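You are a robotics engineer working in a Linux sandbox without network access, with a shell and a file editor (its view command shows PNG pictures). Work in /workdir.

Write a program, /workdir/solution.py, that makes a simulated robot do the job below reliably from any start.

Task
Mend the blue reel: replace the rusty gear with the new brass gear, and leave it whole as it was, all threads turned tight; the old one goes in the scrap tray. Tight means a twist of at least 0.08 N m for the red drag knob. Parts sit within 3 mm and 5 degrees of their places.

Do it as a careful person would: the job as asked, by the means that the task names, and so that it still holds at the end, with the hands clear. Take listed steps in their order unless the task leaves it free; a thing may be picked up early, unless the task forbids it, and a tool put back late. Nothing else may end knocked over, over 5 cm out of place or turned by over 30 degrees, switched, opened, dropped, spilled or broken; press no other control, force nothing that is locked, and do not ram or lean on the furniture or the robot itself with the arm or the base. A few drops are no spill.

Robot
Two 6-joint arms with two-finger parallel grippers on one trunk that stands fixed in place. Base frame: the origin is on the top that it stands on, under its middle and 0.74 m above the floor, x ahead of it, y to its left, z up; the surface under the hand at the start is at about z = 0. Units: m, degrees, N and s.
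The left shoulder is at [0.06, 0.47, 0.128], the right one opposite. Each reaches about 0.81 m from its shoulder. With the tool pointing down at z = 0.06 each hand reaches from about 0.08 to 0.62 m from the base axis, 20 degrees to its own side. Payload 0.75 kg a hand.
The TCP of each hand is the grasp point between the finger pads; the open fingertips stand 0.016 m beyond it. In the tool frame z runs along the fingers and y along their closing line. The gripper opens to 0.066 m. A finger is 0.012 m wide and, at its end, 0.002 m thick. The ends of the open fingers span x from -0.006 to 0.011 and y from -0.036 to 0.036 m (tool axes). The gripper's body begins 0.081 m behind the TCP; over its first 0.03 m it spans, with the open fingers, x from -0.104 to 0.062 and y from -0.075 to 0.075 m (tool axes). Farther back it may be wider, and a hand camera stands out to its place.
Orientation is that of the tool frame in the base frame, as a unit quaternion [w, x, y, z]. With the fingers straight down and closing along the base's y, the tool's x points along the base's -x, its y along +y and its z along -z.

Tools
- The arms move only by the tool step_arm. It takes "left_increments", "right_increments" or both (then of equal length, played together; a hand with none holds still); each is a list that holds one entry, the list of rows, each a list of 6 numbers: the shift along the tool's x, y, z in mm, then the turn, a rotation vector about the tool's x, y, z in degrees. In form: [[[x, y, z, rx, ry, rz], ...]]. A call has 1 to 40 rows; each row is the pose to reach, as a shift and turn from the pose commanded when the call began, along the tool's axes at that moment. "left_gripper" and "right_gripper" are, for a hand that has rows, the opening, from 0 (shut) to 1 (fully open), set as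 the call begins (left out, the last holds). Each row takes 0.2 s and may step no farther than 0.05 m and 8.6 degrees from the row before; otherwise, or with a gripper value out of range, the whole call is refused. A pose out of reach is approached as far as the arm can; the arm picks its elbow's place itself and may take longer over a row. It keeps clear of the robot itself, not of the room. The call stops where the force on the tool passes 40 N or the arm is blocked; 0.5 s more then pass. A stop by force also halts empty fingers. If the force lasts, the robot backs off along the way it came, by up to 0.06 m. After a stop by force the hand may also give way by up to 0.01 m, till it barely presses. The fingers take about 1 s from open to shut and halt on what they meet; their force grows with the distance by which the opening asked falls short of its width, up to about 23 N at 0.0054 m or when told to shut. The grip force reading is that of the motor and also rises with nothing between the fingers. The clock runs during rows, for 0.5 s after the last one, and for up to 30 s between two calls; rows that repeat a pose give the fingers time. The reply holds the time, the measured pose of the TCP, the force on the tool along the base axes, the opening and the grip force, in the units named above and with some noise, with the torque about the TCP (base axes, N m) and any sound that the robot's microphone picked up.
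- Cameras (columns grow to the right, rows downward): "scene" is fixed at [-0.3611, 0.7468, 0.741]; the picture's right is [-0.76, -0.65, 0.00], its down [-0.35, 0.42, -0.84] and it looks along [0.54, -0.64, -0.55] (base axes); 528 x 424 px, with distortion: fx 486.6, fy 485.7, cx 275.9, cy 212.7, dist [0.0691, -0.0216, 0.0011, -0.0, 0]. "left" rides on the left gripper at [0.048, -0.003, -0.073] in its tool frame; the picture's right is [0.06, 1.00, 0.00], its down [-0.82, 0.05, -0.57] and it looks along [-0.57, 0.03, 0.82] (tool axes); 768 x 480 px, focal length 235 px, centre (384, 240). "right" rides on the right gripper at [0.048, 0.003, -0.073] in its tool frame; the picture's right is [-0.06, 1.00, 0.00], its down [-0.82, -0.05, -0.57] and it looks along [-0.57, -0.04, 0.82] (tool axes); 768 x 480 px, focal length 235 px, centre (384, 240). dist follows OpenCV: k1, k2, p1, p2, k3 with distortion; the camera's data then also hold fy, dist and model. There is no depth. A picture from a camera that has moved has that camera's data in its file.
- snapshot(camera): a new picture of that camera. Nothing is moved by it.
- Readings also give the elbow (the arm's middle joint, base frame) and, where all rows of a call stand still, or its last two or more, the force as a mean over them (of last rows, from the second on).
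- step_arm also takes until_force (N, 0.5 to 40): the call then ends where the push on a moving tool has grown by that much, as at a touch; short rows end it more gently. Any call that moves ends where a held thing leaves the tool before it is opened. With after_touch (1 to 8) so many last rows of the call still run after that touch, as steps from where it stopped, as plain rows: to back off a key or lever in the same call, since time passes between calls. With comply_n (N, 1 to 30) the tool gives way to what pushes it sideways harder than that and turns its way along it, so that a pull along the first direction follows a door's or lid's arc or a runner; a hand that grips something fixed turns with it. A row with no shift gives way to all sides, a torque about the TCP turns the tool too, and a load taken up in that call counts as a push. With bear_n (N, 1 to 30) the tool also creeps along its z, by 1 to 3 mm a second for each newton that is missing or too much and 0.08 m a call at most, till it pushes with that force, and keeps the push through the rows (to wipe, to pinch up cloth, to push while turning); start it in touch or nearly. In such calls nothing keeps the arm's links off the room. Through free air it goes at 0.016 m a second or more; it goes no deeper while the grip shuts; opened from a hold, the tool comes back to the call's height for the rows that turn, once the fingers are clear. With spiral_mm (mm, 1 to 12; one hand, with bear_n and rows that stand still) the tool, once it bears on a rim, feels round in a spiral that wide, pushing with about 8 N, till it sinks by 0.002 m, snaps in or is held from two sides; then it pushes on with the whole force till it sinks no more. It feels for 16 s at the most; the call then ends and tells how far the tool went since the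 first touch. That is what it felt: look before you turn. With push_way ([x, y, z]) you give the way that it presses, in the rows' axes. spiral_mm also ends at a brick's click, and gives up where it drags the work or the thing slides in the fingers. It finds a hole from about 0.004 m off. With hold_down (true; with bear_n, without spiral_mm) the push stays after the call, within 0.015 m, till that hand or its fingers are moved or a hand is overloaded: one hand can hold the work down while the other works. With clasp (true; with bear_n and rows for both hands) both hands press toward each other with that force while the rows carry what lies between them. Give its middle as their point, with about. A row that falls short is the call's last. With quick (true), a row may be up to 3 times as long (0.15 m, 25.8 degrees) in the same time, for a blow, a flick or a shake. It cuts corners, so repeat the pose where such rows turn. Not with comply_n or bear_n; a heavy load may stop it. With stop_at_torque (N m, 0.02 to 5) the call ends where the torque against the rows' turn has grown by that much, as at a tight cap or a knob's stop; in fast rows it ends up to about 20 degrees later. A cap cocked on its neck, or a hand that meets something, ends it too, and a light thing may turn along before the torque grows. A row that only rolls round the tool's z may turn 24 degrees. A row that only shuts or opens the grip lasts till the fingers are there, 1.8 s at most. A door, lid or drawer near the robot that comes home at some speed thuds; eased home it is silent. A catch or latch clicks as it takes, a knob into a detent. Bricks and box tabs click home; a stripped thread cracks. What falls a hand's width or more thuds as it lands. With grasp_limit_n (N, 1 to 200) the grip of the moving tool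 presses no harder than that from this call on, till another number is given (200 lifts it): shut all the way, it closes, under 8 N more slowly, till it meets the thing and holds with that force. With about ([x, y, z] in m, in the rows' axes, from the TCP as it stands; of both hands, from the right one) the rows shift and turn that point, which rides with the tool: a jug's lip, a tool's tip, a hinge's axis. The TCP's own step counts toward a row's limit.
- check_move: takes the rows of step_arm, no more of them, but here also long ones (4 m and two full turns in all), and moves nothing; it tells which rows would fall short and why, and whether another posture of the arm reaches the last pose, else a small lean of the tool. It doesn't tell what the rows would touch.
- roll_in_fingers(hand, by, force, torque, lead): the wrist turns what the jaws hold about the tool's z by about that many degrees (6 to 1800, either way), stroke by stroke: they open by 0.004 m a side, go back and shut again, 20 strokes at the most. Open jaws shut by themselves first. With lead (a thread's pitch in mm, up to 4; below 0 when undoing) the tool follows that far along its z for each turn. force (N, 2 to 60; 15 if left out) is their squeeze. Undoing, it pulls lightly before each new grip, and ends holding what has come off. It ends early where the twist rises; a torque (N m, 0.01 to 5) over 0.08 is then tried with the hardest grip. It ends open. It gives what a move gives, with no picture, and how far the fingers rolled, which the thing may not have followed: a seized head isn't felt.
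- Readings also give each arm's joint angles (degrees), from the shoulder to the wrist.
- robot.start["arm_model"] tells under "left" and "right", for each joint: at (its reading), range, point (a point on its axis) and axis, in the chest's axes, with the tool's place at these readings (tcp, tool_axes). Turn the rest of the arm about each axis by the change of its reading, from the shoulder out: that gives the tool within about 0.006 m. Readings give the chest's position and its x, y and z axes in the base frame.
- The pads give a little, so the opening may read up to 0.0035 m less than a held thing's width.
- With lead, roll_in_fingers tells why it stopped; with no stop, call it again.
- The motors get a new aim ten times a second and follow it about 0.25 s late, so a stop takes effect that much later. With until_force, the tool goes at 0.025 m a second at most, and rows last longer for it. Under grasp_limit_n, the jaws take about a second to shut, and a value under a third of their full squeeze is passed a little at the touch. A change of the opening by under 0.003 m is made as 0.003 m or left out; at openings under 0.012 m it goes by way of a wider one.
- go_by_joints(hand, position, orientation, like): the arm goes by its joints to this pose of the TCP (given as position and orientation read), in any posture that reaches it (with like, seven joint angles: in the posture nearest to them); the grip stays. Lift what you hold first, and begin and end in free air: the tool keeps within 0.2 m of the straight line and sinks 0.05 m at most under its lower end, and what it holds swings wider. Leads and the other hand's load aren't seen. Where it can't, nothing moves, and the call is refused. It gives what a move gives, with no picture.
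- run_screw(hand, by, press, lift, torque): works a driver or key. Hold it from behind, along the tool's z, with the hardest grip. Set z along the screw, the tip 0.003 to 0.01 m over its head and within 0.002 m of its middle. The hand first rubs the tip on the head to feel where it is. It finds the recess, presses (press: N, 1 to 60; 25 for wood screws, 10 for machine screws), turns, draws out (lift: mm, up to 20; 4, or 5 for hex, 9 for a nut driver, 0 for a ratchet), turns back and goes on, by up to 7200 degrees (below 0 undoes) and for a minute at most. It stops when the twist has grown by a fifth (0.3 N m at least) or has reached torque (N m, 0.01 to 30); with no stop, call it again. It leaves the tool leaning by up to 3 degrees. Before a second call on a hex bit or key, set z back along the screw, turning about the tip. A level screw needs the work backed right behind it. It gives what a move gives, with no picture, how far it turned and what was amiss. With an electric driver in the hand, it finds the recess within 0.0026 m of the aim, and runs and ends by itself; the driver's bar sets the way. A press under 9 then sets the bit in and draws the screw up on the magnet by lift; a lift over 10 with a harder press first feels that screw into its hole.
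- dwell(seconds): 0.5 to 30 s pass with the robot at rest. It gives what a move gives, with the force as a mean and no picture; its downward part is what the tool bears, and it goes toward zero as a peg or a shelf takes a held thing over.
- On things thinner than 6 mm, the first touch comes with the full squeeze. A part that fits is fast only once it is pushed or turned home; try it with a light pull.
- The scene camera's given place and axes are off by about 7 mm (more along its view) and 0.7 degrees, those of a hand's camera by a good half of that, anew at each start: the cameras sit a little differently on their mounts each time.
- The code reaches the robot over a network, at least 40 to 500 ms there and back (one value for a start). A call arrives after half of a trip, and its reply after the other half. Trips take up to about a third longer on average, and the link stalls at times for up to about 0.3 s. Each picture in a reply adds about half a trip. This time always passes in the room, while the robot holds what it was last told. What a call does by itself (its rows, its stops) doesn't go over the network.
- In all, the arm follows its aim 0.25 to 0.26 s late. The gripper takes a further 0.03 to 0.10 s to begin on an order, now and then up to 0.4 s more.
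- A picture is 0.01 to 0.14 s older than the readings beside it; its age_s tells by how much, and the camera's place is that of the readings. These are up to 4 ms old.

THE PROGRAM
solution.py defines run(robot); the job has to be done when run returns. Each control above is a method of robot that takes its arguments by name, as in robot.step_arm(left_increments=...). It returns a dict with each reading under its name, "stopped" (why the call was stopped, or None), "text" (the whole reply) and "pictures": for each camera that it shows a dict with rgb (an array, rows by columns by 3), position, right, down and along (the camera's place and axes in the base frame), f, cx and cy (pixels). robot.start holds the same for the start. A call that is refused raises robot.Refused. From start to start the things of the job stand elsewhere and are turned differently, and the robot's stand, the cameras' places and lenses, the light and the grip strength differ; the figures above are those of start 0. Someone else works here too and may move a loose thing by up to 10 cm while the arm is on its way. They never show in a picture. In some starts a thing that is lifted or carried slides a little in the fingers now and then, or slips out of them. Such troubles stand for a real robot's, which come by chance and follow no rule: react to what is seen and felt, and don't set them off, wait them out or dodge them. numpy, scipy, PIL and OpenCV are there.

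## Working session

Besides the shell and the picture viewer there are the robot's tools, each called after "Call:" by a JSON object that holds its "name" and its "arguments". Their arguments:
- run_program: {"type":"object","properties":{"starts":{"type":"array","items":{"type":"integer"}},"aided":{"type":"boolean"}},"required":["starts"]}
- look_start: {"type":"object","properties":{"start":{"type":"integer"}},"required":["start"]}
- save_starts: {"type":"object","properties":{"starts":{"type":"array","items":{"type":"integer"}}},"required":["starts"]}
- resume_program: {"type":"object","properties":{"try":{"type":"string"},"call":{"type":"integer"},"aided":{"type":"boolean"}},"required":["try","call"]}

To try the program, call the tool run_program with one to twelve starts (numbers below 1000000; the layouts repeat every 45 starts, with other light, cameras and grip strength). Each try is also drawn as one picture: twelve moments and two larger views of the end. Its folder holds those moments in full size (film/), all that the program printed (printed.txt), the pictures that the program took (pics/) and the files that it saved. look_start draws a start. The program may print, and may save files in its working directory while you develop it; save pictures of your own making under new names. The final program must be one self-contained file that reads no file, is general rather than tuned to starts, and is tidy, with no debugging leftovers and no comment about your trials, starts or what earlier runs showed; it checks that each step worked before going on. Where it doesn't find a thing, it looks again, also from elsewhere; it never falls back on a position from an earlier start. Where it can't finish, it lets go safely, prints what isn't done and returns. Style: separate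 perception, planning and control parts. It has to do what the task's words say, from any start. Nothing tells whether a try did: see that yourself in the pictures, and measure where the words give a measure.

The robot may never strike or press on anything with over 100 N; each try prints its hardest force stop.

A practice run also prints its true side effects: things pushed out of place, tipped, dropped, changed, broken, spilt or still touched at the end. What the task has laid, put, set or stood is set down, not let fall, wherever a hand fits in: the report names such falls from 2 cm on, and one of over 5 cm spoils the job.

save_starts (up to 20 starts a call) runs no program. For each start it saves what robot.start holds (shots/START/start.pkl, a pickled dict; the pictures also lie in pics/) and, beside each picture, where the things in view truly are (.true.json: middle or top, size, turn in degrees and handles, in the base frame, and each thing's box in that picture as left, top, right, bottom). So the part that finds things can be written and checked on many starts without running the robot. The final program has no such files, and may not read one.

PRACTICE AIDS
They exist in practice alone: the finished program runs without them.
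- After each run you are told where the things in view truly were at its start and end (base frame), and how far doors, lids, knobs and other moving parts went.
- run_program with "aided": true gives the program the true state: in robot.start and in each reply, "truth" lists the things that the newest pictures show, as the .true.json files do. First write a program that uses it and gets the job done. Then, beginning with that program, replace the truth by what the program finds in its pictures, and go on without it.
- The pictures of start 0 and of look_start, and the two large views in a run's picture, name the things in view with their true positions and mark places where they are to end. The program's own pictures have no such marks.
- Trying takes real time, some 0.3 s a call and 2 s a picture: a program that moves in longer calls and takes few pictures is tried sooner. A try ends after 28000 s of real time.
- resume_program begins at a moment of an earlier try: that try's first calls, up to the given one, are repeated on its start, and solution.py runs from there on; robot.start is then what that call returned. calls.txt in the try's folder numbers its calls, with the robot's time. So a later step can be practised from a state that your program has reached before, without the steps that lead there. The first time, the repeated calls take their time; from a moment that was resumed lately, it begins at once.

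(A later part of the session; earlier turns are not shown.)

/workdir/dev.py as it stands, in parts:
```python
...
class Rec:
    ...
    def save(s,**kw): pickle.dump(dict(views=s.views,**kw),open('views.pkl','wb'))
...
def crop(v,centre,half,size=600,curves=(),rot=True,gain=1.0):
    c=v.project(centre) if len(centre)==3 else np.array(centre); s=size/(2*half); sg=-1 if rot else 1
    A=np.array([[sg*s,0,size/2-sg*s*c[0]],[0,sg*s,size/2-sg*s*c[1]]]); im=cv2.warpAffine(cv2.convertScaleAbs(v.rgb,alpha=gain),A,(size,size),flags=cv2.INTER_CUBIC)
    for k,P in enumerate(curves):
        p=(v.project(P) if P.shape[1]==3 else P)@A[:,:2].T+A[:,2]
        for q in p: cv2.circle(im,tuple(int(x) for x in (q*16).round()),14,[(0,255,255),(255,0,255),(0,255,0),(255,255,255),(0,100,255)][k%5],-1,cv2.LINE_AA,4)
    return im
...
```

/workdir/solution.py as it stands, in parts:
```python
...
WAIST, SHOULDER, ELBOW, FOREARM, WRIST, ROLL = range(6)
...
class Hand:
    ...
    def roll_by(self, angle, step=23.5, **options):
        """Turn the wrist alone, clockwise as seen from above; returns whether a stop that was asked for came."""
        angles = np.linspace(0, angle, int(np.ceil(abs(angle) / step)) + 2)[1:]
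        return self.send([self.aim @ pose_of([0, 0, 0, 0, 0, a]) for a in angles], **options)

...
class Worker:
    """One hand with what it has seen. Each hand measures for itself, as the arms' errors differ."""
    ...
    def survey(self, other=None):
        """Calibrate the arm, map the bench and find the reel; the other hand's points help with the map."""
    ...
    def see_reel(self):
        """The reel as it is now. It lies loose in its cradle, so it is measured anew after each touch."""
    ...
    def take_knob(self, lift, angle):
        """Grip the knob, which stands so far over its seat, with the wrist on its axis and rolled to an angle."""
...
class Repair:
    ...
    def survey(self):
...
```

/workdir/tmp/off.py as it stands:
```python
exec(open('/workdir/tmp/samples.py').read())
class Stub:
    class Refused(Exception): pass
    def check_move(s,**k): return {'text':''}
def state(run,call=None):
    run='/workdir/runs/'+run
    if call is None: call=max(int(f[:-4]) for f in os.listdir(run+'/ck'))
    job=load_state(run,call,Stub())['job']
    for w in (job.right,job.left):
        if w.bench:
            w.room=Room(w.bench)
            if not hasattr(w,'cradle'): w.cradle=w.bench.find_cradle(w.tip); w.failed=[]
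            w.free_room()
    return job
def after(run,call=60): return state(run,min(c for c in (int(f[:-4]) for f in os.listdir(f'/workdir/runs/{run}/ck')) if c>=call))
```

View /workdir/runs/051_start157/film.png

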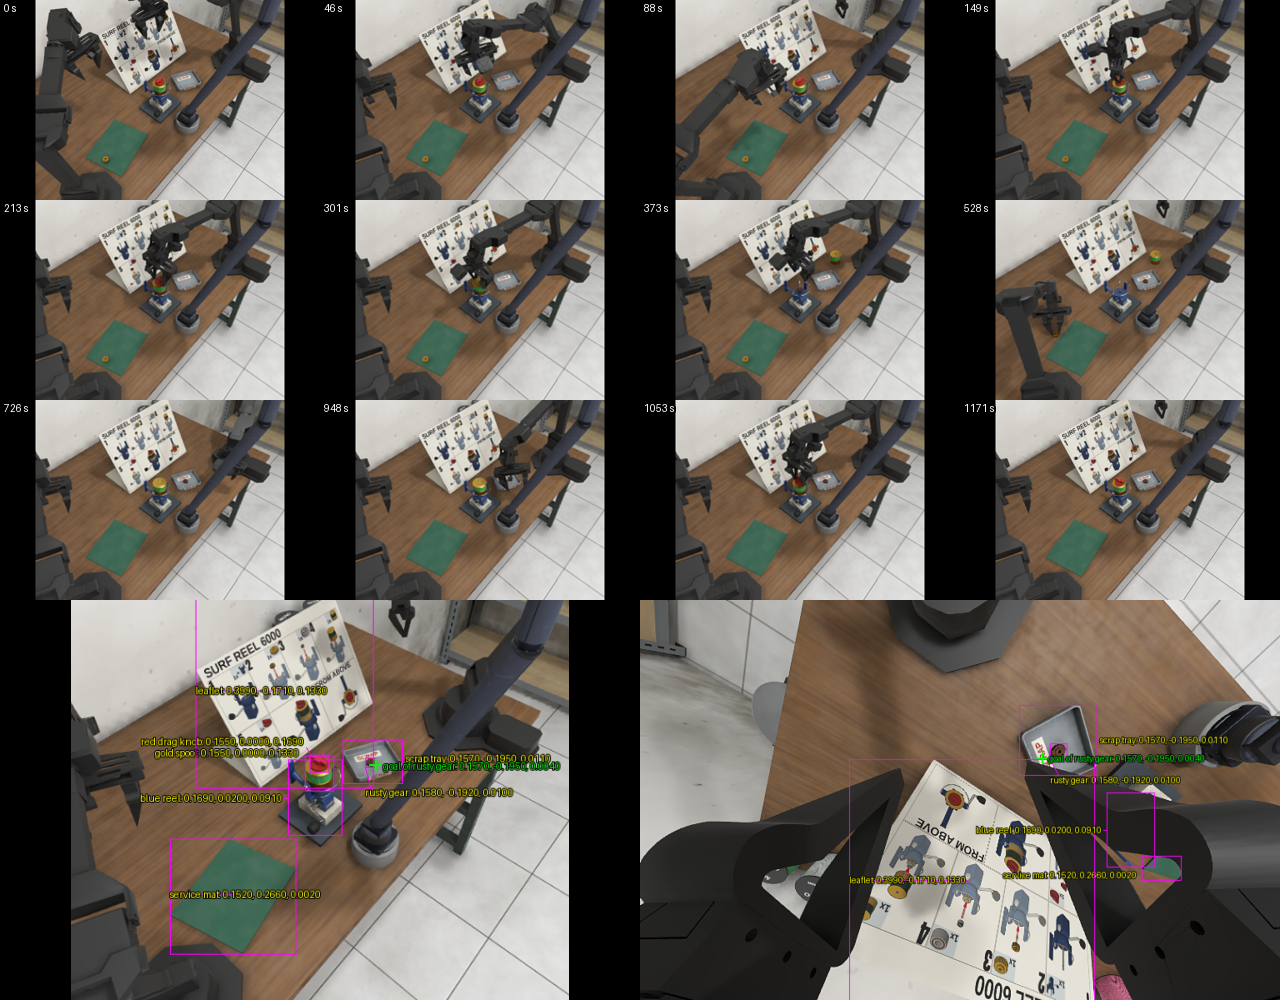

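```bash
cd /workdir && cat tmp/bear.py; python3 - <<'E'
import glob,os,json,numpy as np
from PIL import Image,ImageDraw
rows=[]
for n in (152,154,157):
    fs=sorted(glob.glob(f'runs/051_start{n}/pics/*_right.png'))
    left=[int(os.path.basename(f)[:3]) for f in glob.glob(f'runs/051_start{n}/pics/*_left.png')]
    fs=[f for f in fs if int(os.path.basename(f)[:3])>max(left)][:18]
    row=Image.new('RGB',(9*170,340))
    for i,f in enumerate(fs):
        im=Image.open(f).crop((284,110,484,310)).resize((170,170)); ImageDraw.Draw(im).text((2,2),f'{n} '+os.path.basename(f)[:3],fill=(255,255,0))
        row.paste(im,(i%9*170,i//9*170))
    rows.append(np.array(row))
Image.fromarray(np.vstack(rows)).save('tmp/a.png')
E
```

```text
import os; os.environ['OMP_NUM_THREADS']=os.environ['OPENBLAS_NUM_THREADS']='1'
exec(open('/workdir/tmp/off.py').read())
import dataclasses
from multiprocessing import Pool
S=pickle.load(open('tmp/S.pkl','rb')); D109=pickle.load(open('tmp/v109.pkl','rb'))
def v109(i): v=View.__new__(View); v.__dict__.update(D109[i]); return v
POS=[([load_view(s['run'],i) for i in s['ids']],s['guess']) for s in S if s['part']=='bearing' and (s['d']<0.035 or s['fit'][1]>0.28)]
POS+=[([v109(i) for i in ids],np.array([0.114,-0.063,0.02])) for ids in ((417,419,421,423),(460,464,467,469))]
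NEG=[s for s in S if s['part']!='bearing' and len(s['ids'])==4]
BRIGHT=-DARK
def model(cue,extra=1.0):
    return dataclasses.replace(BEARING,all_round=drum(8.5,0.3,7.7,cue)+tuple(r for h,f in ((8,1),(0,-1)) for r in (
        Ring(3.1,h,DARK,face=f,weight=0.5),Ring(7.1,h,RED,face=f),Ring(4.2,h,-RED,face=f,weight=0.7*extra),Ring(8.4,h,side=f,face=f,weight=0.5))))
```

View /workdir/tmp/a.png

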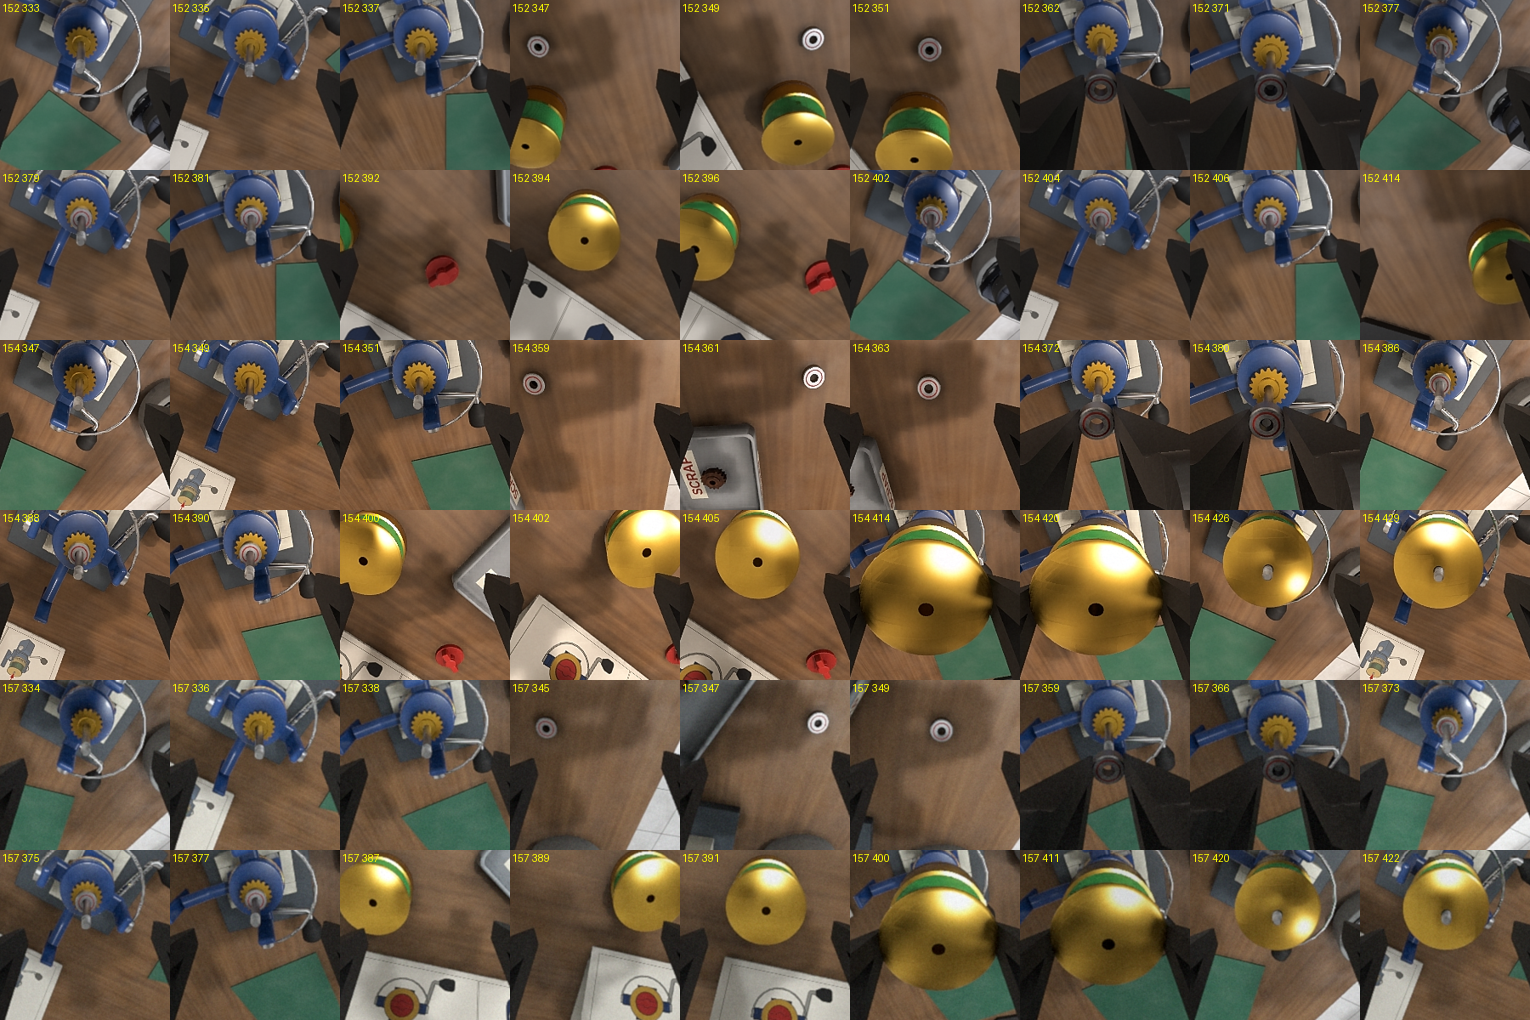

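```bash
cd /workdir && ls runs/051_start154; tail -32 runs/051_start154/calls.txt | cut -c1-220; cat runs/051_start154/printed.txt; grep -h "twist\|tighten" runs/050_start*/log.txt | cut -c1-200 | head -40
```

```text
calls.txt
film
film.png
pics
printed.txt
solution.py
461 838.8 s step_arm
462 840.5 s step_arm
463 848.2 s step_arm
464 849.3 s step_arm
465 850.8 s step_arm
466 852.2 s step_arm
467 853.3 s step_arm
468 854.2 s go_by_joints
469 857.5 s step_arm
470 857.7 s snapshot
471 859.5 s step_arm
472 859.6 s snapshot
473 861.0 s step_arm
474 861.2 s snapshot
475 862.9 s step_arm
476 864.2 s step_arm
477 865.7 s step_arm
478 867.0 s step_arm
479 868.2 s step_arm
480 869.3 s step_arm
481 870.4 s step_arm
482 872.1 s step_arm
483 873.2 s step_arm
484 874.7 s step_arm
485 876.1 s step_arm
486 877.6 s step_arm
487 877.8 s snapshot
488 879.5 s step_arm
489 879.7 s snapshot
490 881.3 s step_arm
491 881.4 s snapshot
492 886.2 s step_arm
Trouble: the fingers do not hold the drag knob.
The reel is mended.
  160   < roll_by False j7 42 twist -0.010 gap 0.066 [152.    0.1 206.3]
  162   < roll_by False j7 -2 twist -0.000 gap 0.066 [151.7  -0.8 206.5]
  167   < roll_by False j7 164 twist -0.001 gap 0.0499 [151.4  -1.5 207.9]
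  176   < roll_by False j7 -165 twist -0.040 gap 0.0368 [153.5  -0.5 178.7]
  182   < roll_by False j7 164 twist 0.001 gap 0.0499 [153.7   0.3 179.2]
  188   < roll_by False j7 -164 twist -0.010 gap 0.0361 [153.2  -0.4 180.1]
  194   < roll_by False j7 164 twist -0.000 gap 0.0501 [153.2   0.  180.2]
  200   < roll_by False j7 -164 twist 0.000 gap 0.0363 [153.1  -0.1 181.4]
  205   < roll_by False j7 165 twist -0.010 gap 0.0504 [153.2  -0.6 180.5]
  211   < roll_by False j7 -164 twist 0.011 gap 0.0368 [153.5  -0.1 181.3]
  217   < roll_by False j7 164 twist -0.020 gap 0.0499 [153.   -0.5 181.1]
  223   < roll_by False j7 -164 twist -0.030 gap 0.0361 [153.2  -0.4 181.9]
  229   < roll_by False j7 165 twist -0.011 gap 0.0501 [153.6   0.2 182.1]
  235   < roll_by False j7 -164 twist -0.011 gap 0.0363 [153.    0.1 182.6]
  241   < roll_by False j7 164 twist 0.010 gap 0.0504 [153.2  -0.5 182. ]
  247   < roll_by False j7 -164 twist -0.001 gap 0.0366 [152.8  -0.1 182.6]
  253   < roll_by False j7 165 twist 0.001 gap 0.0497 [153.7  -0.7 182.3]
  259   < roll_by False j7 -165 twist -0.061 gap 0.0363 [153.   -0.1 182.3]
  272   < roll_by False j7 42 twist 0.030 gap 0.066 [153.1   0.7 207.7]
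  274   < roll_by False j7 -2 twist -0.020 gap 0.066 [153.    0.7 207.3]
  310   < roll_by False j7 42 twist -0.010 gap 0.066 [152.5   0.6 206.8]
  312   < roll_by False j7 -2 twist 0.010 gap 0.066 [152.   -0.4 206.4]
  352   < roll_by False j7 42 twist 0.000 gap 0.066 [151.7  -0.2 206.5]
  354   < roll_by False j7 -2 twist -0.020 gap 0.066 [151.9  -0.7 206.7]
  394   < roll_by False j7 42 twist 0.021 gap 0.0658 [152.   -0.7 206.7]
  396   < roll_by False j7 -2 twist -0.010 gap 0.0658 [151.4  -1.8 207.3]
  425    < roll_by False j7 42 twist -0.019 gap 0.0658 [154.4  -0.7 207.6]
  427    < roll_by False j7 -2 twist -0.010 gap 0.0658 [154.   -0.9 207.7]
  491   < roll_by False j7 42 twist -0.031 gap 0.066 [153.7  -0.6 207.2]
  493   < roll_by False j7 -2 twist -0.030 gap 0.066 [153.6  -1.4 207.4]
  506   < roll_by False j7 -47 twist -0.021 gap 0.066 [156.4   3.8 209.9]
  508   < roll_by False j7 -3 twist -0.049 gap 0.066 [156.3   3.8 210.4]
  572   < roll_by False j7 42 twist 0.000 gap 0.066 [151.5   0.  206.7]
  574   < roll_by False j7 -2 twist -0.030 gap 0.066 [151.1  -0.6 207.5]
  633   < roll_by False j7 42 twist -0.070 gap 0.0658 [152.6  -1.2 206.6]
  635   < roll_by False j7 -2 twist -0.029 gap 0.0658 [152.4  -1.7 206.6]
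  697   < roll_by False j7 42 twist -0.000 gap 0.066 [152.   -0.4 206.4]
  699   < roll_by False j7 -2 twist -0.049 gap 0.066 [151.9  -1.  206.2]
  756   < roll_by False j7 42 twist 0.020 gap 0.066 [152.5  -0.8 206.4]
  758   < roll_by False j7 -2 twist -0.048 gap 0.066 [152.2  -1.6 206.3]
```

```bash
cd /workdir && cat > tmp/probe_tight.py <<'E'


def run(robot):
    def knob():
        reply = robot.snapshot(camera='right')
        for t in reply.get('truth', []):
            if 'knob' in str(t.get('name', '')):
                return t
        return None
    w = Worker(robot, 'right', {})
    w.survey()
    print('lift', w.see_reel().lift, knob())
    w.take_knob(0, -30)
    def ang():
        k = knob()
        return k and [v for n, v in k.items() if 'turn' in n]
    print('gripped', round(w.hand.twist, 3), ang())
    for i in range(14):
        w.hand.roll_by(1.0)
        print('cw ', round(w.hand.joints[ROLL], 2), round(w.hand.twist, 3), ang())
        if w.hand.twist > 0.35:
            break
    for i in range(40):
        w.hand.roll_by(-1.5)
        print('ccw', round(w.hand.joints[ROLL], 2), round(w.hand.twist, 3), ang())
E
cat old/solution_051.py tmp/probe_tight.py > solution.py; grep -n "truth" tracer.py | head; tail -1 runs/051_start157/calls.txt
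```

```text
6:class T: f=None; nviews=0; stack=[]; clock=0; calls=0; fits=[]; extra={}; job=None; stage=None; truth={}; hook=None
46:    v.tag=s.side+' '+'/'.join(T.stack); v.gap=s.gap; v.clock=T.clock; v.truth=r.get('truth'); save_view(v)
47:    for t in v.truth or []:
49:            x=np.r_[np.array(t['centre'])*1e3,t['tilt']]; T.truth[t['name']]=t
80:        wrap(Worker,m,(lambda r,s,*a:f'held {short(s.held)} lean {s.held_lean:.0f}') if m in ('grip','see_held') else (lambda r,s:f'{r} {s.load.name} true tilt {[t["tilt"] for n,t in T.truth.items() if n.endswith(s.load.name) and (s.load is not SPOOL or "gold" in n)]}') if m=='load_has_shifted' else None)
606 1171.3 s step_arm
```

Call:
{"name": "resume_program", "arguments": {"try": "051_start154", "call": 492, "aided": true}}

```text
start 154: the program ran to its end; ended at 1003 s after 120 calls; force stops 0; side effects: surf knob is still touched; picture: runs/052_start154/film.png
truly, at the start (base frame, m): brass gear middle [0.231, 0.336, 0.008], turned 28.0 degrees; gold spool middle [0.155, 0.0, 0.133], turned -90.0 degrees; red drag knob middle [0.155, 0.0, 0.169], turned -90.0 degrees; surf scrap top [0.149, -0.168, 0.004], turned -90.0 degrees; blue reel middle [0.169, 0.021, 0.091], turned -90.0 degrees; service mat middle [0.138, 0.264, 0.002], turned -90.0 degrees; reel cradle middle [0.155, 0.0, 0.02], turned -90.0 degrees; leaflet middle [0.44, -0.137, 0.133], turned -95.0 degrees
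truly, at the end (base frame, m): brass gear middle [0.155, 0.0, 0.116], turned -11.0 degrees; gold spool middle [0.155, 0.0, 0.133], turned -89.0 degrees; red drag knob middle [0.155, 0.0, 0.169], turned 113.0 degrees; rusty gear middle [0.149, -0.168, 0.01], turned -144.0 degrees; surf scrap top [0.149, -0.168, 0.004], turned -90.0 degrees; blue reel middle [0.168, 0.021, 0.091], turned -89.0 degrees; reel cradle middle [0.155, 0.0, 0.02], turned -90.0 degrees; scrap tray middle [0.149, -0.168, 0.011], turned -90.0 degrees; service mat middle [0.138, 0.264, 0.002], turned -90.0 degrees; leaflet middle [0.44, -0.137, 0.133], turned -95.0 degrees
lift 0.00022330671987946804 {'name': 'red drag knob', 'centre': [0.155, 0.0, 0.169], 'size': [0.038, 0.038, 0.019], 'yaw': 55.0, 'tilt': 0, 'foot_top_z': [0.159, 0.178]}
gripped 0.0 []
cw  -29.31 0.25 []
cw  -29.18 0.54 []
ccw -29.18 0.22 []
ccw -30.12 -0.03 []
ccw -31.41 -0.14 []
ccw -32.5 -0.18 []
ccw -34.28 -0.15 []
ccw -35.7 -0.19 []
ccw -37.32 -0.21 []
ccw -38.42 -0.149 []
ccw -40.17 -0.19 []
ccw -41.9 -0.14 []
ccw -43.21 -0.2 []
ccw -44.81 -0.15 []
ccw -46.2 -0.14 []
ccw -47.69 -0.121 []
ccw -49.3 -0.109 []
ccw -50.81 -0.099 []
ccw -52.32 -0.11 []
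ccw -54.0 -0.13 []
ccw -55.28 -0.07 []
ccw -57.03 -0.04 []
ccw -58.38 -0.07 []
ccw -60.01 -0.041 []
ccw -61.68 -0.03 []
ccw -63.02 -0.09 []
ccw -64.69 -0.071 []
ccw -66.31 -0.06 []
ccw -67.62 -0.01 []
ccw -69.0 -0.08 []
ccw -70.62 -0.09 []
ccw -72.13 -0.051 []
ccw -73.6 -0.091 []
ccw -75.08 -0.03 []
ccw -76.62 -0.03 []
ccw -78.13 -0.03 []
ccw -79.49 -0.02 []
ccw -80.92 -0.101 []
ccw -82.89 -0.051 []
ccw -84.32 -0.06 []
ccw -85.82 -0.051 []
ccw -87.29 -0.051 []
```

Call:
{"name": "resume_program", "arguments": {"try": "051_start157", "call": 606, "aided": true}}

```text
start 157: the program ran to its end; ended at 1300 s after 122 calls; force stops 0; side effects: surf knob is still touched; picture: runs/053_start157/film.png
truly, at the start (base frame, m): brass gear middle [0.14, 0.337, 0.01], turned 173.0 degrees; gold spool middle [0.155, 0.0, 0.133], turned -90.0 degrees; red drag knob middle [0.155, 0.0, 0.169], turned -90.0 degrees; surf scrap top [0.157, -0.195, 0.004], turned -118.0 degrees; leaflet middle [0.399, -0.171, 0.133], turned -92.0 degrees; blue reel middle [0.168, 0.021, 0.091], turned -90.0 degrees; reel cradle middle [0.155, 0.0, 0.02], turned -90.0 degrees; scrap tray middle [0.157, -0.195, 0.011], turned -118.0 degrees; service mat middle [0.152, 0.266, 0.002], turned -76.0 degrees
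truly, at the end (base frame, m): brass gear middle [0.155, 0.0, 0.116], turned 157.0 degrees; gold spool middle [0.155, 0.0, 0.133], turned -90.0 degrees; red drag knob middle [0.155, 0.0, 0.169], turned 60.0 degrees; rusty gear middle [0.158, -0.192, 0.01], turned -168.0 degrees; surf scrap top [0.157, -0.195, 0.004], turned -118.0 degrees; blue reel middle [0.168, 0.02, 0.091], turned -90.0 degrees; reel cradle middle [0.155, 0.0, 0.02], turned -90.0 degrees; scrap tray middle [0.157, -0.195, 0.011], turned -118.0 degrees; leaflet middle [0.399, -0.171, 0.133], turned -92.0 degrees; service mat middle [0.152, 0.266, 0.002], turned -76.0 degrees
lift -0.0007221174035444422 {'name': 'red drag knob', 'centre': [0.155, 0.0, 0.169], 'size': [0.038, 0.038, 0.019], 'yaw': 6.0, 'tilt': 0, 'foot_top_z': [0.159, 0.178]}
gripped 0.05 []
cw  -29.72 0.27 []
cw  -29.6 0.34 []
cw  -28.91 0.521 []
ccw -28.78 0.161 []
ccw -29.59 -0.03 []
ccw -30.9 -0.061 []
ccw -31.7 -0.202 []
ccw -33.21 -0.181 []
ccw -34.83 -0.23 []
ccw -36.39 -0.2 []
ccw -37.68 -0.18 []
ccw -39.51 -0.159 []
ccw -41.0 -0.161 []
ccw -42.86 -0.148 []
ccw -44.29 -0.169 []
ccw -45.74 -0.139 []
ccw -47.32 -0.129 []
ccw -48.73 -0.099 []
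ccw -50.2 -0.149 []
ccw -51.7 -0.079 []
ccw -53.43 -0.099 []
ccw -54.56 -0.08 []
ccw -56.27 -0.09 []
ccw -58.1 -0.049 []
ccw -59.32 -0.09 []
ccw -60.8 -0.101 []
ccw -62.32 -0.05 []
ccw -64.09 -0.04 []
ccw -65.29 -0.039 []
ccw -66.71 -0.089 []
ccw -68.23 -0.029 []
ccw -69.88 -0.059 []
ccw -71.71 -0.059 []
ccw -73.19 -0.03 []
ccw -74.59 -0.062 []
ccw -75.89 -0.069 []
ccw -77.4 -0.073 []
ccw -78.91 -0.039 []
ccw -80.39 -0.093 []
ccw -81.72 -0.07 []
ccw -83.61 -0.063 []
ccw -84.77 -0.03 []
ccw -86.73 -0.051 []
```

Call:
{"name": "resume_program", "arguments": {"try": "051_start153", "call": 478, "aided": true}}

```text
start 153: the program ran to its end; ended at 1048 s after 120 calls; force stops 0; side effects: surf knob is still touched; picture: runs/054_start153/film.png
truly, at the start (base frame, m): brass gear middle [0.085, 0.086, 0.009], turned 105.0 degrees; gold spool middle [0.155, -0.05, 0.133], turned -90.0 degrees; red drag knob middle [0.155, -0.05, 0.169], turned -90.0 degrees; surf scrap top [0.127, -0.286, 0.004], turned -105.0 degrees; leaflet middle [0.467, -0.206, 0.133], turned -83.0 degrees; scrap tray middle [0.127, -0.286, 0.011], turned -105.0 degrees; blue reel middle [0.169, -0.029, 0.091], turned -90.0 degrees
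truly, at the end (base frame, m): gold spool middle [0.155, -0.05, 0.133], turned -89.0 degrees; red drag knob middle [0.154, -0.051, 0.169], turned 24.0 degrees; rusty gear middle [0.126, -0.286, 0.01], turned -96.0 degrees; surf scrap top [0.127, -0.286, 0.004], turned -105.0 degrees; blue reel middle [0.168, -0.029, 0.091], turned -89.0 degrees; reel cradle middle [0.155, -0.05, 0.02], turned -90.0 degrees; scrap tray middle [0.127, -0.286, 0.011], turned -105.0 degrees; service mat middle [0.128, 0.184, 0.002], turned -98.0 degrees; leaflet middle [0.467, -0.206, 0.133], turned -83.0 degrees
lift 9.39602123349037e-05 {'name': 'red drag knob', 'centre': [0.155, -0.05, 0.169], 'size': [0.038, 0.038, 0.019], 'yaw': -34.0, 'tilt': 0, 'foot_top_z': [0.159, 0.178]}
gripped 0.01 []
cw  -29.86 0.23 []
cw  -29.8 0.41 []
ccw -29.72 0.14 []
ccw -30.74 -0.04 []
ccw -31.8 -0.16 []
ccw -33.4 -0.191 []
ccw -34.68 -0.23 []
ccw -35.99 -0.21 []
ccw -37.42 -0.2 []
ccw -39.11 -0.18 []
ccw -40.79 -0.211 []
ccw -42.5 -0.151 []
ccw -43.41 -0.179 []
ccw -45.51 -0.19 []
ccw -47.12 -0.151 []
ccw -48.2 -0.139 []
ccw -49.6 -0.159 []
ccw -51.48 -0.091 []
ccw -52.81 -0.099 []
ccw -54.89 -0.101 []
ccw -56.1 -0.121 []
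ccw -57.67 -0.1 []
ccw -59.1 -0.081 []
ccw -60.52 -0.08 []
ccw -62.26 -0.06 []
ccw -63.61 -0.051 []
ccw -65.28 -0.061 []
ccw -66.7 -0.001 []
ccw -67.87 -0.059 []
ccw -69.48 -0.1 []
ccw -71.33 -0.09 []
ccw -72.59 -0.04 []
ccw -74.39 -0.08 []
ccw -75.9 -0.081 []
ccw -77.44 -0.059 []
ccw -78.89 0.01 []
ccw -80.08 -0.07 []
ccw -81.51 -0.07 []
ccw -83.4 -0.08 []
ccw -84.76 -0.049 []
ccw -86.07 -0.09 []
ccw -87.49 -0.06 []
```

```bash
cd /workdir && cp old/solution_051.py solution.py && cmp solution.py runs/051_start159/solution.py && echo same && grep -n "#" solution.py | grep -v "# ====\|# ----" | cut -c1-170; grep -n "print(" solution.py; grep -n -i "start [0-9]\|trial\|debug\|todo\|earlier\|truth" solution.py
```

```text
same
17:# Geometry
172:# Perception: cameras and the calibration of an arm from its own pictures
178:    # How large the errors usually are: the camera's slip on its mount (mm, degrees), the joints' offsets.
283:FINGERTIPS = np.array([[3, -33, 16], [3, 33, 16]]) * MM     # the middle of each open finger's end
430:# Perception: round parts, found by fitting their outlines to pictures
433:# Cues: weights for the logarithms of red, green and blue, and for colourfulness.
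449:    cue: object = None      # the tint that is stronger inside than outside; None for any change
450:    side: int = 0           # +1 or -1 if, from above, only the half near to or far from the camera shows
451:    face: int = 0           # +1 or -1 if it shows only from above or from below
452:    thin: bool = False      # a line of that tint, not an edge
453:    absent: bool = False    # it counts in favour if nothing shows there
454:    ragged: float = 0.0     # how far teeth stand out from the circle
558:    hold: float         # the height at which the pads take it when it stands
559:    waist: float        # and when it has fallen over
560:    seat: float         # how far below the shaft's tip its foot lies when fitted
561:    mouth: float        # the height at which its bore begins
562:    outlines: tuple     # those that show when it stands
563:    good_fit: float     # the score from which they count as seen
564:    all_round: tuple    # the outlines that show from any side
565:    fair_fit: float     # the score from which those count as seen
656:# Outlines on the reel, counted from the shaft's tip. Each landmark is the uppermost thing when so many
657:# parts are fitted (the rotor's nut, a gear, the bearing, the spool, the knob), with its good fit.
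670:    count: int              # how many parts are on the shaft
671:    tip: np.ndarray         # the shaft's tip
672:    axis: np.ndarray        # the point at the tip's height over the middle of the uppermost part
673:    lift: float             # how far the knob stands over its seat
693:# Perception: the bench, its free room and the tray
720:    middle: np.ndarray      # of its floor
736:    tip: np.ndarray         # the shaft's tip
737:    angle: float            # the direction of the reel's foot
740:    # Boxes between two corners, in mm from the shaft's tip with x toward the foot.
741:    SUPPORTS = [(-66, -76, -175, 66, 76, -160),     # the cradle's plate
742:                (-43, -32, -160, 43, 32, -130),     # its block
743:                (-29, -29, -90, 29, 29, -64)]       # the rotor
744:    OTHERS = [(-32, -20, -130, 34, 30, -88),        # the body
745:              (-10, -47, -88, 10, -31, -35), (-10, 31, -88, 10, 47, -35),       # the rotor's arms
746:              (-49, -26, -51, -32, 26, -37), (-40, -46, -51, 0, -24, -37), (-40, 24, -51, 0, 46, -37),   # the bail
747:              (30, -7, -118, 86, 7, -88), (81, -10, -141, 91, 10, -56),         # the stem and the foot
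748:              (-55, 24, -120, 8, 56, -100), (-64, 54, -121, -36, 89, -93),      # the crank
749:              (-4, -4, -64, 4, 4, 1)]               # the shaft
787:        self.neutral = np.zeros(2)      # the tint that grey things have in this camera
820:        face, normal = self.board       # no bench shows behind the room over its face
898:# Planning: grasps and places with room for the hand
901:PAD = np.array([1.5, 0.0, 11.0]) * MM       # the point between the pads that takes a part, in the tool frame
906:TIGHT_SPARE = 0.009         # by how much the fingers open wider than a part where there is little room
907:LEAN_RANGE = (-36, 48)      # how far the fingers can lean before the gripper's body nears the bench
908:FALLEN = 20                 # the tilt from which a part no longer counts as standing
909:SQUARING = 0.45             # how askew a part may lie for the shutting fingers to square it
922:        edge = np.argmin(self.standing[..., 0].mean(1) > 0.75) + 2      # behind the bench there is only the robot's trunk
1141:# Control: one arm with its gripper and camera
1165:        self.aim = self.chain.pose(self.joints)     # the pose last commanded, in the motors' terms
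1167:        self.shut = False       # whether the fingers were last told to shut
1235:        bends = np.array(postures)[:, WRIST]     # the arm loses its way where the wrist stands straight
1452:# Control: what one hand can do with the parts
1455:# Viewpoints over each half of the bench: x, y, z, lean, spin and sway.
1462:# Viewpoints round the knob: back toward the shoulder, up, lean and spin.
1467:KNOB_HEIGHT = 0.16          # of the knob's foot over the bench, on the whole reel
1468:STROKE = 165                # how far the wrist rolls to either side
1469:STROKE_LEAD = 0.9 * MM      # how far the knob travels in one stroke
1470:THREAD = 6 * MM             # how far it rises till it is free
1471:TIGHT_TWIST = 0.17          # N m as read: the 0.08 asked for, the wrist's friction and a margin
1472:FIRM_TWIST = 0.25           # N m as read, from which no more readings are needed
1480:    side: str               # the hand that knows it
1481:    heading: float = None   # that of the hand, if it has stood the part there
1482:    close: bool = False     # whether the pose comes from close views
1490:        self.places = places    # the parts that lie about, shared by both hands
1491:        self.hints = {}         # where the parts would lie, should they go missing
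1493:        self.tip = None         # the shaft's tip
1494:        self.reel = None        # the reel as last seen, till the hand touches or leaves it
1495:        self.lean = 0           # how far the fingers must lean to work at the reel
1496:        self.load = None        # the part in the fingers
1497:        self.held = None        # its pose in the tool frame
1498:        self.held_lean = 0      # the lean of the fingers at which it stands
1499:        self.held_well = True   # whether it stood when it was taken, and has not turned since
1500:        self.failed = []        # the poses at which taking or setting down has failed since it last worked
1614:            yield self.tip - 0.058 * UP     # on the rotor
1666:        share = 0.95 if self.load is KNOB else 0.4      # the shaft rights the other parts as they slide down
1754:        # If it is borne too soon at a second place as well, it hangs lower in the fingers than was thought.
1798:        # Set down beside the bore first: that tells how high the part is held.
1915:            if hand.gap > 0.003:        # the fingers have shut on the shaft and may have lifted the reel
1935:# The job
2010:            self.fetch(RUSTY_GEAR).put_on_shaft()       # the left hand cannot reach the tray
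2044:                print(f'Trouble: {trouble}.')
2066:    print('Not done: ' + '; '.join(name for name, _ in stages) + '.' if stages else 'The reel is mended.')
```

```bash
cd /workdir && grep -n '"""' solution.py | sed -n 1,140p | cut -c1-165; grep -n -A1 "^# =====" solution.py | grep -v "====\|^--" | grep "#"
```

```text
1:"""Replace the rusty gear of the fishing reel with the brass one.
5:"""
26:    """A step could not be done."""
49:    """The pose for a shift in mm and a rotation vector in degrees."""
54:    """The shift in mm and the rotation vector in degrees of a pose."""
59:    """Shift (mm) and turn (degrees) from one pose to another, along the base axes."""
64:    """The pose moved by a shift (mm) and a turn (degrees) along the base axes."""
74:    """A tool pose drawn back along the fingers."""
91:    """A tool pose with the fingers down and the hand's camera facing the heading."""
101:    """How far the top of a thing is tipped toward a heading."""
112:    """The distance between points, seen from above."""
122:    """The kinematics of one arm's six moving joints."""
136:        """The tool's pose, and its shift (mm) and turn (degrees) per degree of each joint."""
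151:        """The joint angles near the guess that reach the pose, or None."""
164:        """Joint angles that agree best with the rounded angles and the pose of one reading."""
176:    """How an arm and its camera truly stand, given what the motors read."""
197:        """The camera's pose in the tool frame."""
205:    """One picture with the pose of its camera."""
229:        """The logarithms of the colours, whose differences don't depend on the light, and their spread."""
237:        """The pixels of points given in the camera's own axes."""
253:        """Where the rays through the pixels meet the level plane at this height."""
258:        """The values of an image of this view at the points; zero for those out of sight."""
270:    """The point nearest to all rays, and the angle in degrees by which the rays spread."""
277:    """The pixels that stay dark in all views: the hand's own open fingers."""
287:    """The pixels at which the ends of the open fingers show."""
320:    """Pairs of like features whose rays meet within the slack (pixels)."""
335:    """Points seen in three or more views, and the sightings (view, point, column, row, size)."""
360:    """A sparse matrix with one block in each block row."""
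366:    """Fit the arm's errors and the points to the sightings; returns the points that fit."""
415:    """Learn the arm's errors from overlapping views with open fingers; returns the points seen."""
446:    """A circle on a part (mm, from its foot) across which the colour changes."""
458:        """Points inside the outline, and for each of them those outside; facing is the camera's direction."""
473:    """The two straight outlines of a cylinder (mm)."""
488:    """How well the outlines fit a view, from 0 to 1, for each place of the foot; reach is in pixels."""
516:    """The place on the level of the centre that fits best in so many of the views, and its score."""
528:    """The pose of a part whose foot is within the radius of the guessed pose, and how well it fits."""
554:    """A part of the reel. Heights count from its foot."""
576:        """How far it reaches below and above its middle."""
581:        """How wide it is along a line; askew is the cosine of the angle between that line and its axis."""
585:        """About where its middle is if it rests in some way at a point, on a floor of that height."""
590:        """The tilt from which it still falls back onto its foot."""
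598:    """The outlines of a cylinder against what lies behind it."""
630:    """Rotations that turn an upright axis into directions spread evenly over the sphere."""
637:    """The pose of a part that lies in any way with its middle near the centre, and how well it fits."""
669:    """The reel as last seen."""
677:    """What close views show of the reel, whose shaft's tip is expected within a radius; or None."""
702:    """The points that lie on one leaning plane, such as the leaflet's face, and its upward normal; or None."""
719:    """The scrap tray as last seen."""
729:        """How far the points lie outside its rim, seen from above."""
735:    """The room that the reel takes in its cradle."""
759:        """How far the points are from what reaches above a floor; below zero inside."""
767:        """Whether the points are over the plate, or within a margin of that."""
771:        """The height of what a thing with its middle at this point would rest on."""
779:    """What a hand's views show of the bench. The room in front of bare wood or mat is free."""
797:        """What each pixel shows: wood, mat, something plain grey or something else."""
808:        """What shows at the points in each view of the survey, or else in some further views with their labels."""
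812:        """Whether bare bench shows behind the points."""
816:        """Which points in upright columns may be filled: by what stands on the bench, and by the leaning board."""
831:        """The reel in its cradle, turned so that least of it lies where bare bench is seen."""
838:        """A grey oblong with bare bench along three of its sides, within reach of a point; and how well it fits."""
858:        """Numbered patches where something has come since an old sight; -1 on the fingers and on known things."""
879:        """The middles of things that have come since the survey, surest first, from views that repeat its last."""
913:    """How far each place over the bench is from the things that stand on it."""
927:        """The middles of the cells over points of the floor."""
931:        """Free what further views see through, and what is over that."""
941:        """Work out the distances with upright cylinders (middle, radius, extent) added, and one left out with its floor."""
961:        """The least distance of a cloud of points, or of each of several, from anything; below zero inside."""
968:    """Points about a step apart on the fingers, the camera, the gripper's body and the wrist, in the tool frame."""
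981:    """The points of a hull as it comes down from above to a pose, for the last part along the fingers."""
987:    """The tool pose, raised if need be to keep the ends of the fingers over a level."""
992:    """The cosine of the angle between a fallen part's axis and the closing line of the fingers; zero if it stands."""
997:    """The tool pose that holds a part which lies at this pose; shift sets the pads off toward the heading."""
1010:    """How much is left to do after a grasp.
1012:    At best the part then stands at the wanted lean; at worst it is held askew and can only be moved to a freer place."""
1021:    """The heading, lean and shift of a grasp, or None. One that may graze something is the last resort."""
1043:    """How wide to open the fingers for a grasp."""
1050:    """A foot for the part on bare wood near the hand, and a heading with room for these leans; or None."""
1076:    """Pairs of leans at which to set a held part down and to take it anew; those that right it soonest come first."""
1085:    """Up to four poses with room from which what lies under a point is seen closely and from different sides."""
1114:    """How high to cross over to a pose, and the room that there is then; the load's points are in the tool frame."""
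1126:    """Poses over a grasp from which the part is seen from two sides and, last, from the middle."""
1148:    """Parts of a way, one for each row, that start and end gently."""
1154:    """Moves an arm to true poses, making up for the friction of its joints."""
1186:        """The torque (N m) with which the tool turns clockwise, as seen from above."""
1196:        """The heading at which the wrist stands straight over this point."""
1201:        """The pose at this position with the fingers leaning away from the shoulder, then spun about themselves."""
1205:        """The joint angles of the usual posture for a pose, or None."""
1217:        """Whether the elbow is so straight at a pose in reach that its friction reads as a large force."""
1221:        """Whether the pose is in reach and the way there keeps clear of the robot itself."""
1231:        """Whether a grasp can be made from above, with some room to spare toward the shoulder."""
1240:        """Joint angles for a pose, with the fingers leaning more or less if it cannot be reached as it is."""
1249:        """Joint angles along a straight line; pace is the mean way a row."""
1258:        """Joint angles that pass evenly from one waypoint to the next."""
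1267:        """Joint angles at steps straight over a pose, up to a height."""
1273:        """Joint angles that go up, across at a height that clears everything, and down to a pose."""
1279:        """The joint angles that bring a point riding with the tool onto the target, by the free joints alone."""
1291:        """The aim that leaves the joints at these angles; way is +1, -1 or 0 as each rises, sinks or rests."""
1298:        """Command a whole pose in free air, so that later rows count from a known one."""
1309:        """The aims as rows, whose turns go on counting beyond half a turn."""
1318:        """Play the aims as rows, split as the robot demands; returns whether a stop that was asked for came."""
1346:        """Follow joint angles, leading each moving joint by its lag; a joint with next to no way rests."""
1356:        """Go through the poses in straight lines."""
1364:        """Go straight to a pose by short stages, so that little is pressed or pushed; returns whether the way was free."""
1373:        """Come down to a pose, and a little beyond it if need be, until the hand is borne."""
1380:        """Go up to a height, after drawing back so far along the fingers."""
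1387:        """Go by the route to a pose in free air."""
1397:        """Come down to a pose within a sideways tolerance; after a miss, come down again with it allowed for."""
1410:        """Stop pressing and creeping."""
1414:        """Let the fingers come to rest, as they do after a part has slipped out."""
1418:        """Open or shut the fingers while the arm rests."""
1422:        """Turn the wrist alone, clockwise as seen from above; returns whether a stop that was asked for came."""
1430:        """Set waist and wrist so that the shoulder alone lowers a carried point onto the target.
1432:        Joints stick and then jump, so each setting is made with a run-up and is checked by the readings."""
1446:        """Lower a carried point toward the target by the shoulder alone; returns the height that it gets to."""
1478:    """Where a part lies."""
1486:    """One hand with what it has seen. Each hand measures for itself, as the arms' errors differ."""
1505:        """Go to a pose in free air, with the load or else with open fingers."""
1520:        """Calibrate the arm, map the bench and find the reel; the other hand's points help with the map."""
1546:        """Three views of the shaft from between the open fingers, which stand this high over its tip."""
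1557:        """The reel as it is now. It lies loose in its cradle, so it is measured anew after each touch."""
1568:        """Find the tray anew, as it stands loose; returns the views of it."""
1582:        """Upright cylinders (middle, radius, extent) round the parts that lie about."""
1587:        """The room over the bench as it is now, with a cylinder left out if need be."""
1593:        """The foot of the part if the views show it standing on the bench, or None."""
1599:        """Close views of what lies under a point, from several sides; none if there is no room for that."""
1607:        """Where a missing part may be: where it lay last, where something has come, where something looks like it."""
1620:        """Look for a part and note its place; returns whether it was found where this hand can take it."""
1637:        """The pose of a standing part, measured from close above a grasp."""
1652:        """Measure where the load sits between the fingers; returns the camera's place in the tool frame."""
1663:        """Whether the load no longer shows where it was measured between the fingers."""
1672:        """Whether the fingers stand as far apart as the part is wide."""
1681:        """The heading, lean and shift at which to take a part, or None."""
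1686:        """Come down round a part with the opened fingers and shut them, which squares it unless it lies too askew."""
1700:        """Pick a part up from its place; returns whether it is held so that it can go onto the shaft."""
1722:        """Draw the uppermost part off the shaft."""
1734:        """The tool pose with this rotation that brings a point of the held part to the target."""
1738:        """Open the fingers by so much."""
1744:        """Lower the load until it is borne, and let go; returns the point on which it rests."""
1764:        """Set the load on the bench: standing if the hand can lean so far, else turned as far as it can."""
1775:        """Stand the load in the middle of the tray, and look whether it lies there."""
17-# Geometry
172-# Perception: cameras and the calibration of an arm from its own pictures
430-# Perception: round parts, found by fitting their outlines to pictures
693-# Perception: the bench, its free room and the tray
898-# Planning: grasps and places with room for the hand
1141-# Control: one arm with its gripper and camera
1452-# Control: what one hand can do with the parts
1935-# The job
```

```bash
cd /workdir && cat > tmp/sheet.py <<'E'
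import sys,glob,os,numpy as np
from PIL import Image,ImageDraw
run,a,b=sys.argv[1],int(sys.argv[2]),int(sys.argv[3])
fs=[f for f in sorted(glob.glob(f'/workdir/runs/{run}/pics/*.png')) if a<=int(os.path.basename(f)[:3])<=b]
c=10; W,H=156,130
sheet=Image.new('RGB',(c*W,-(-len(fs)//c)*H))
for i,f in enumerate(fs):
    im=Image.open(f).crop((204,40,564,340)).resize((W,H)); ImageDraw.Draw(im).text((2,2),os.path.basename(f)[:5],fill=(255,255,0))
    sheet.paste(im,(i%c*W,i//c*H))
sheet.save(sys.argv[4])
E
python3 tmp/sheet.py 051_start150 110 600 tmp/s150.png; python3 tmp/sheet.py 051_start155 110 600 tmp/s155.png; python3 tmp/sheet.py 051_start152 110 600 tmp/s152.png; for n in 150 152 154 155 157; do echo $n; grep dwell runs/051_start$n/calls.txt; done
```

```text
150
349 649.2 s dwell
152
140 313.0 s dwell
355 660.4 s dwell
154
115 267.6 s dwell
155
275 619.0 s dwell
157
372 707.2 s dwell
466 865.9 s dwell
```

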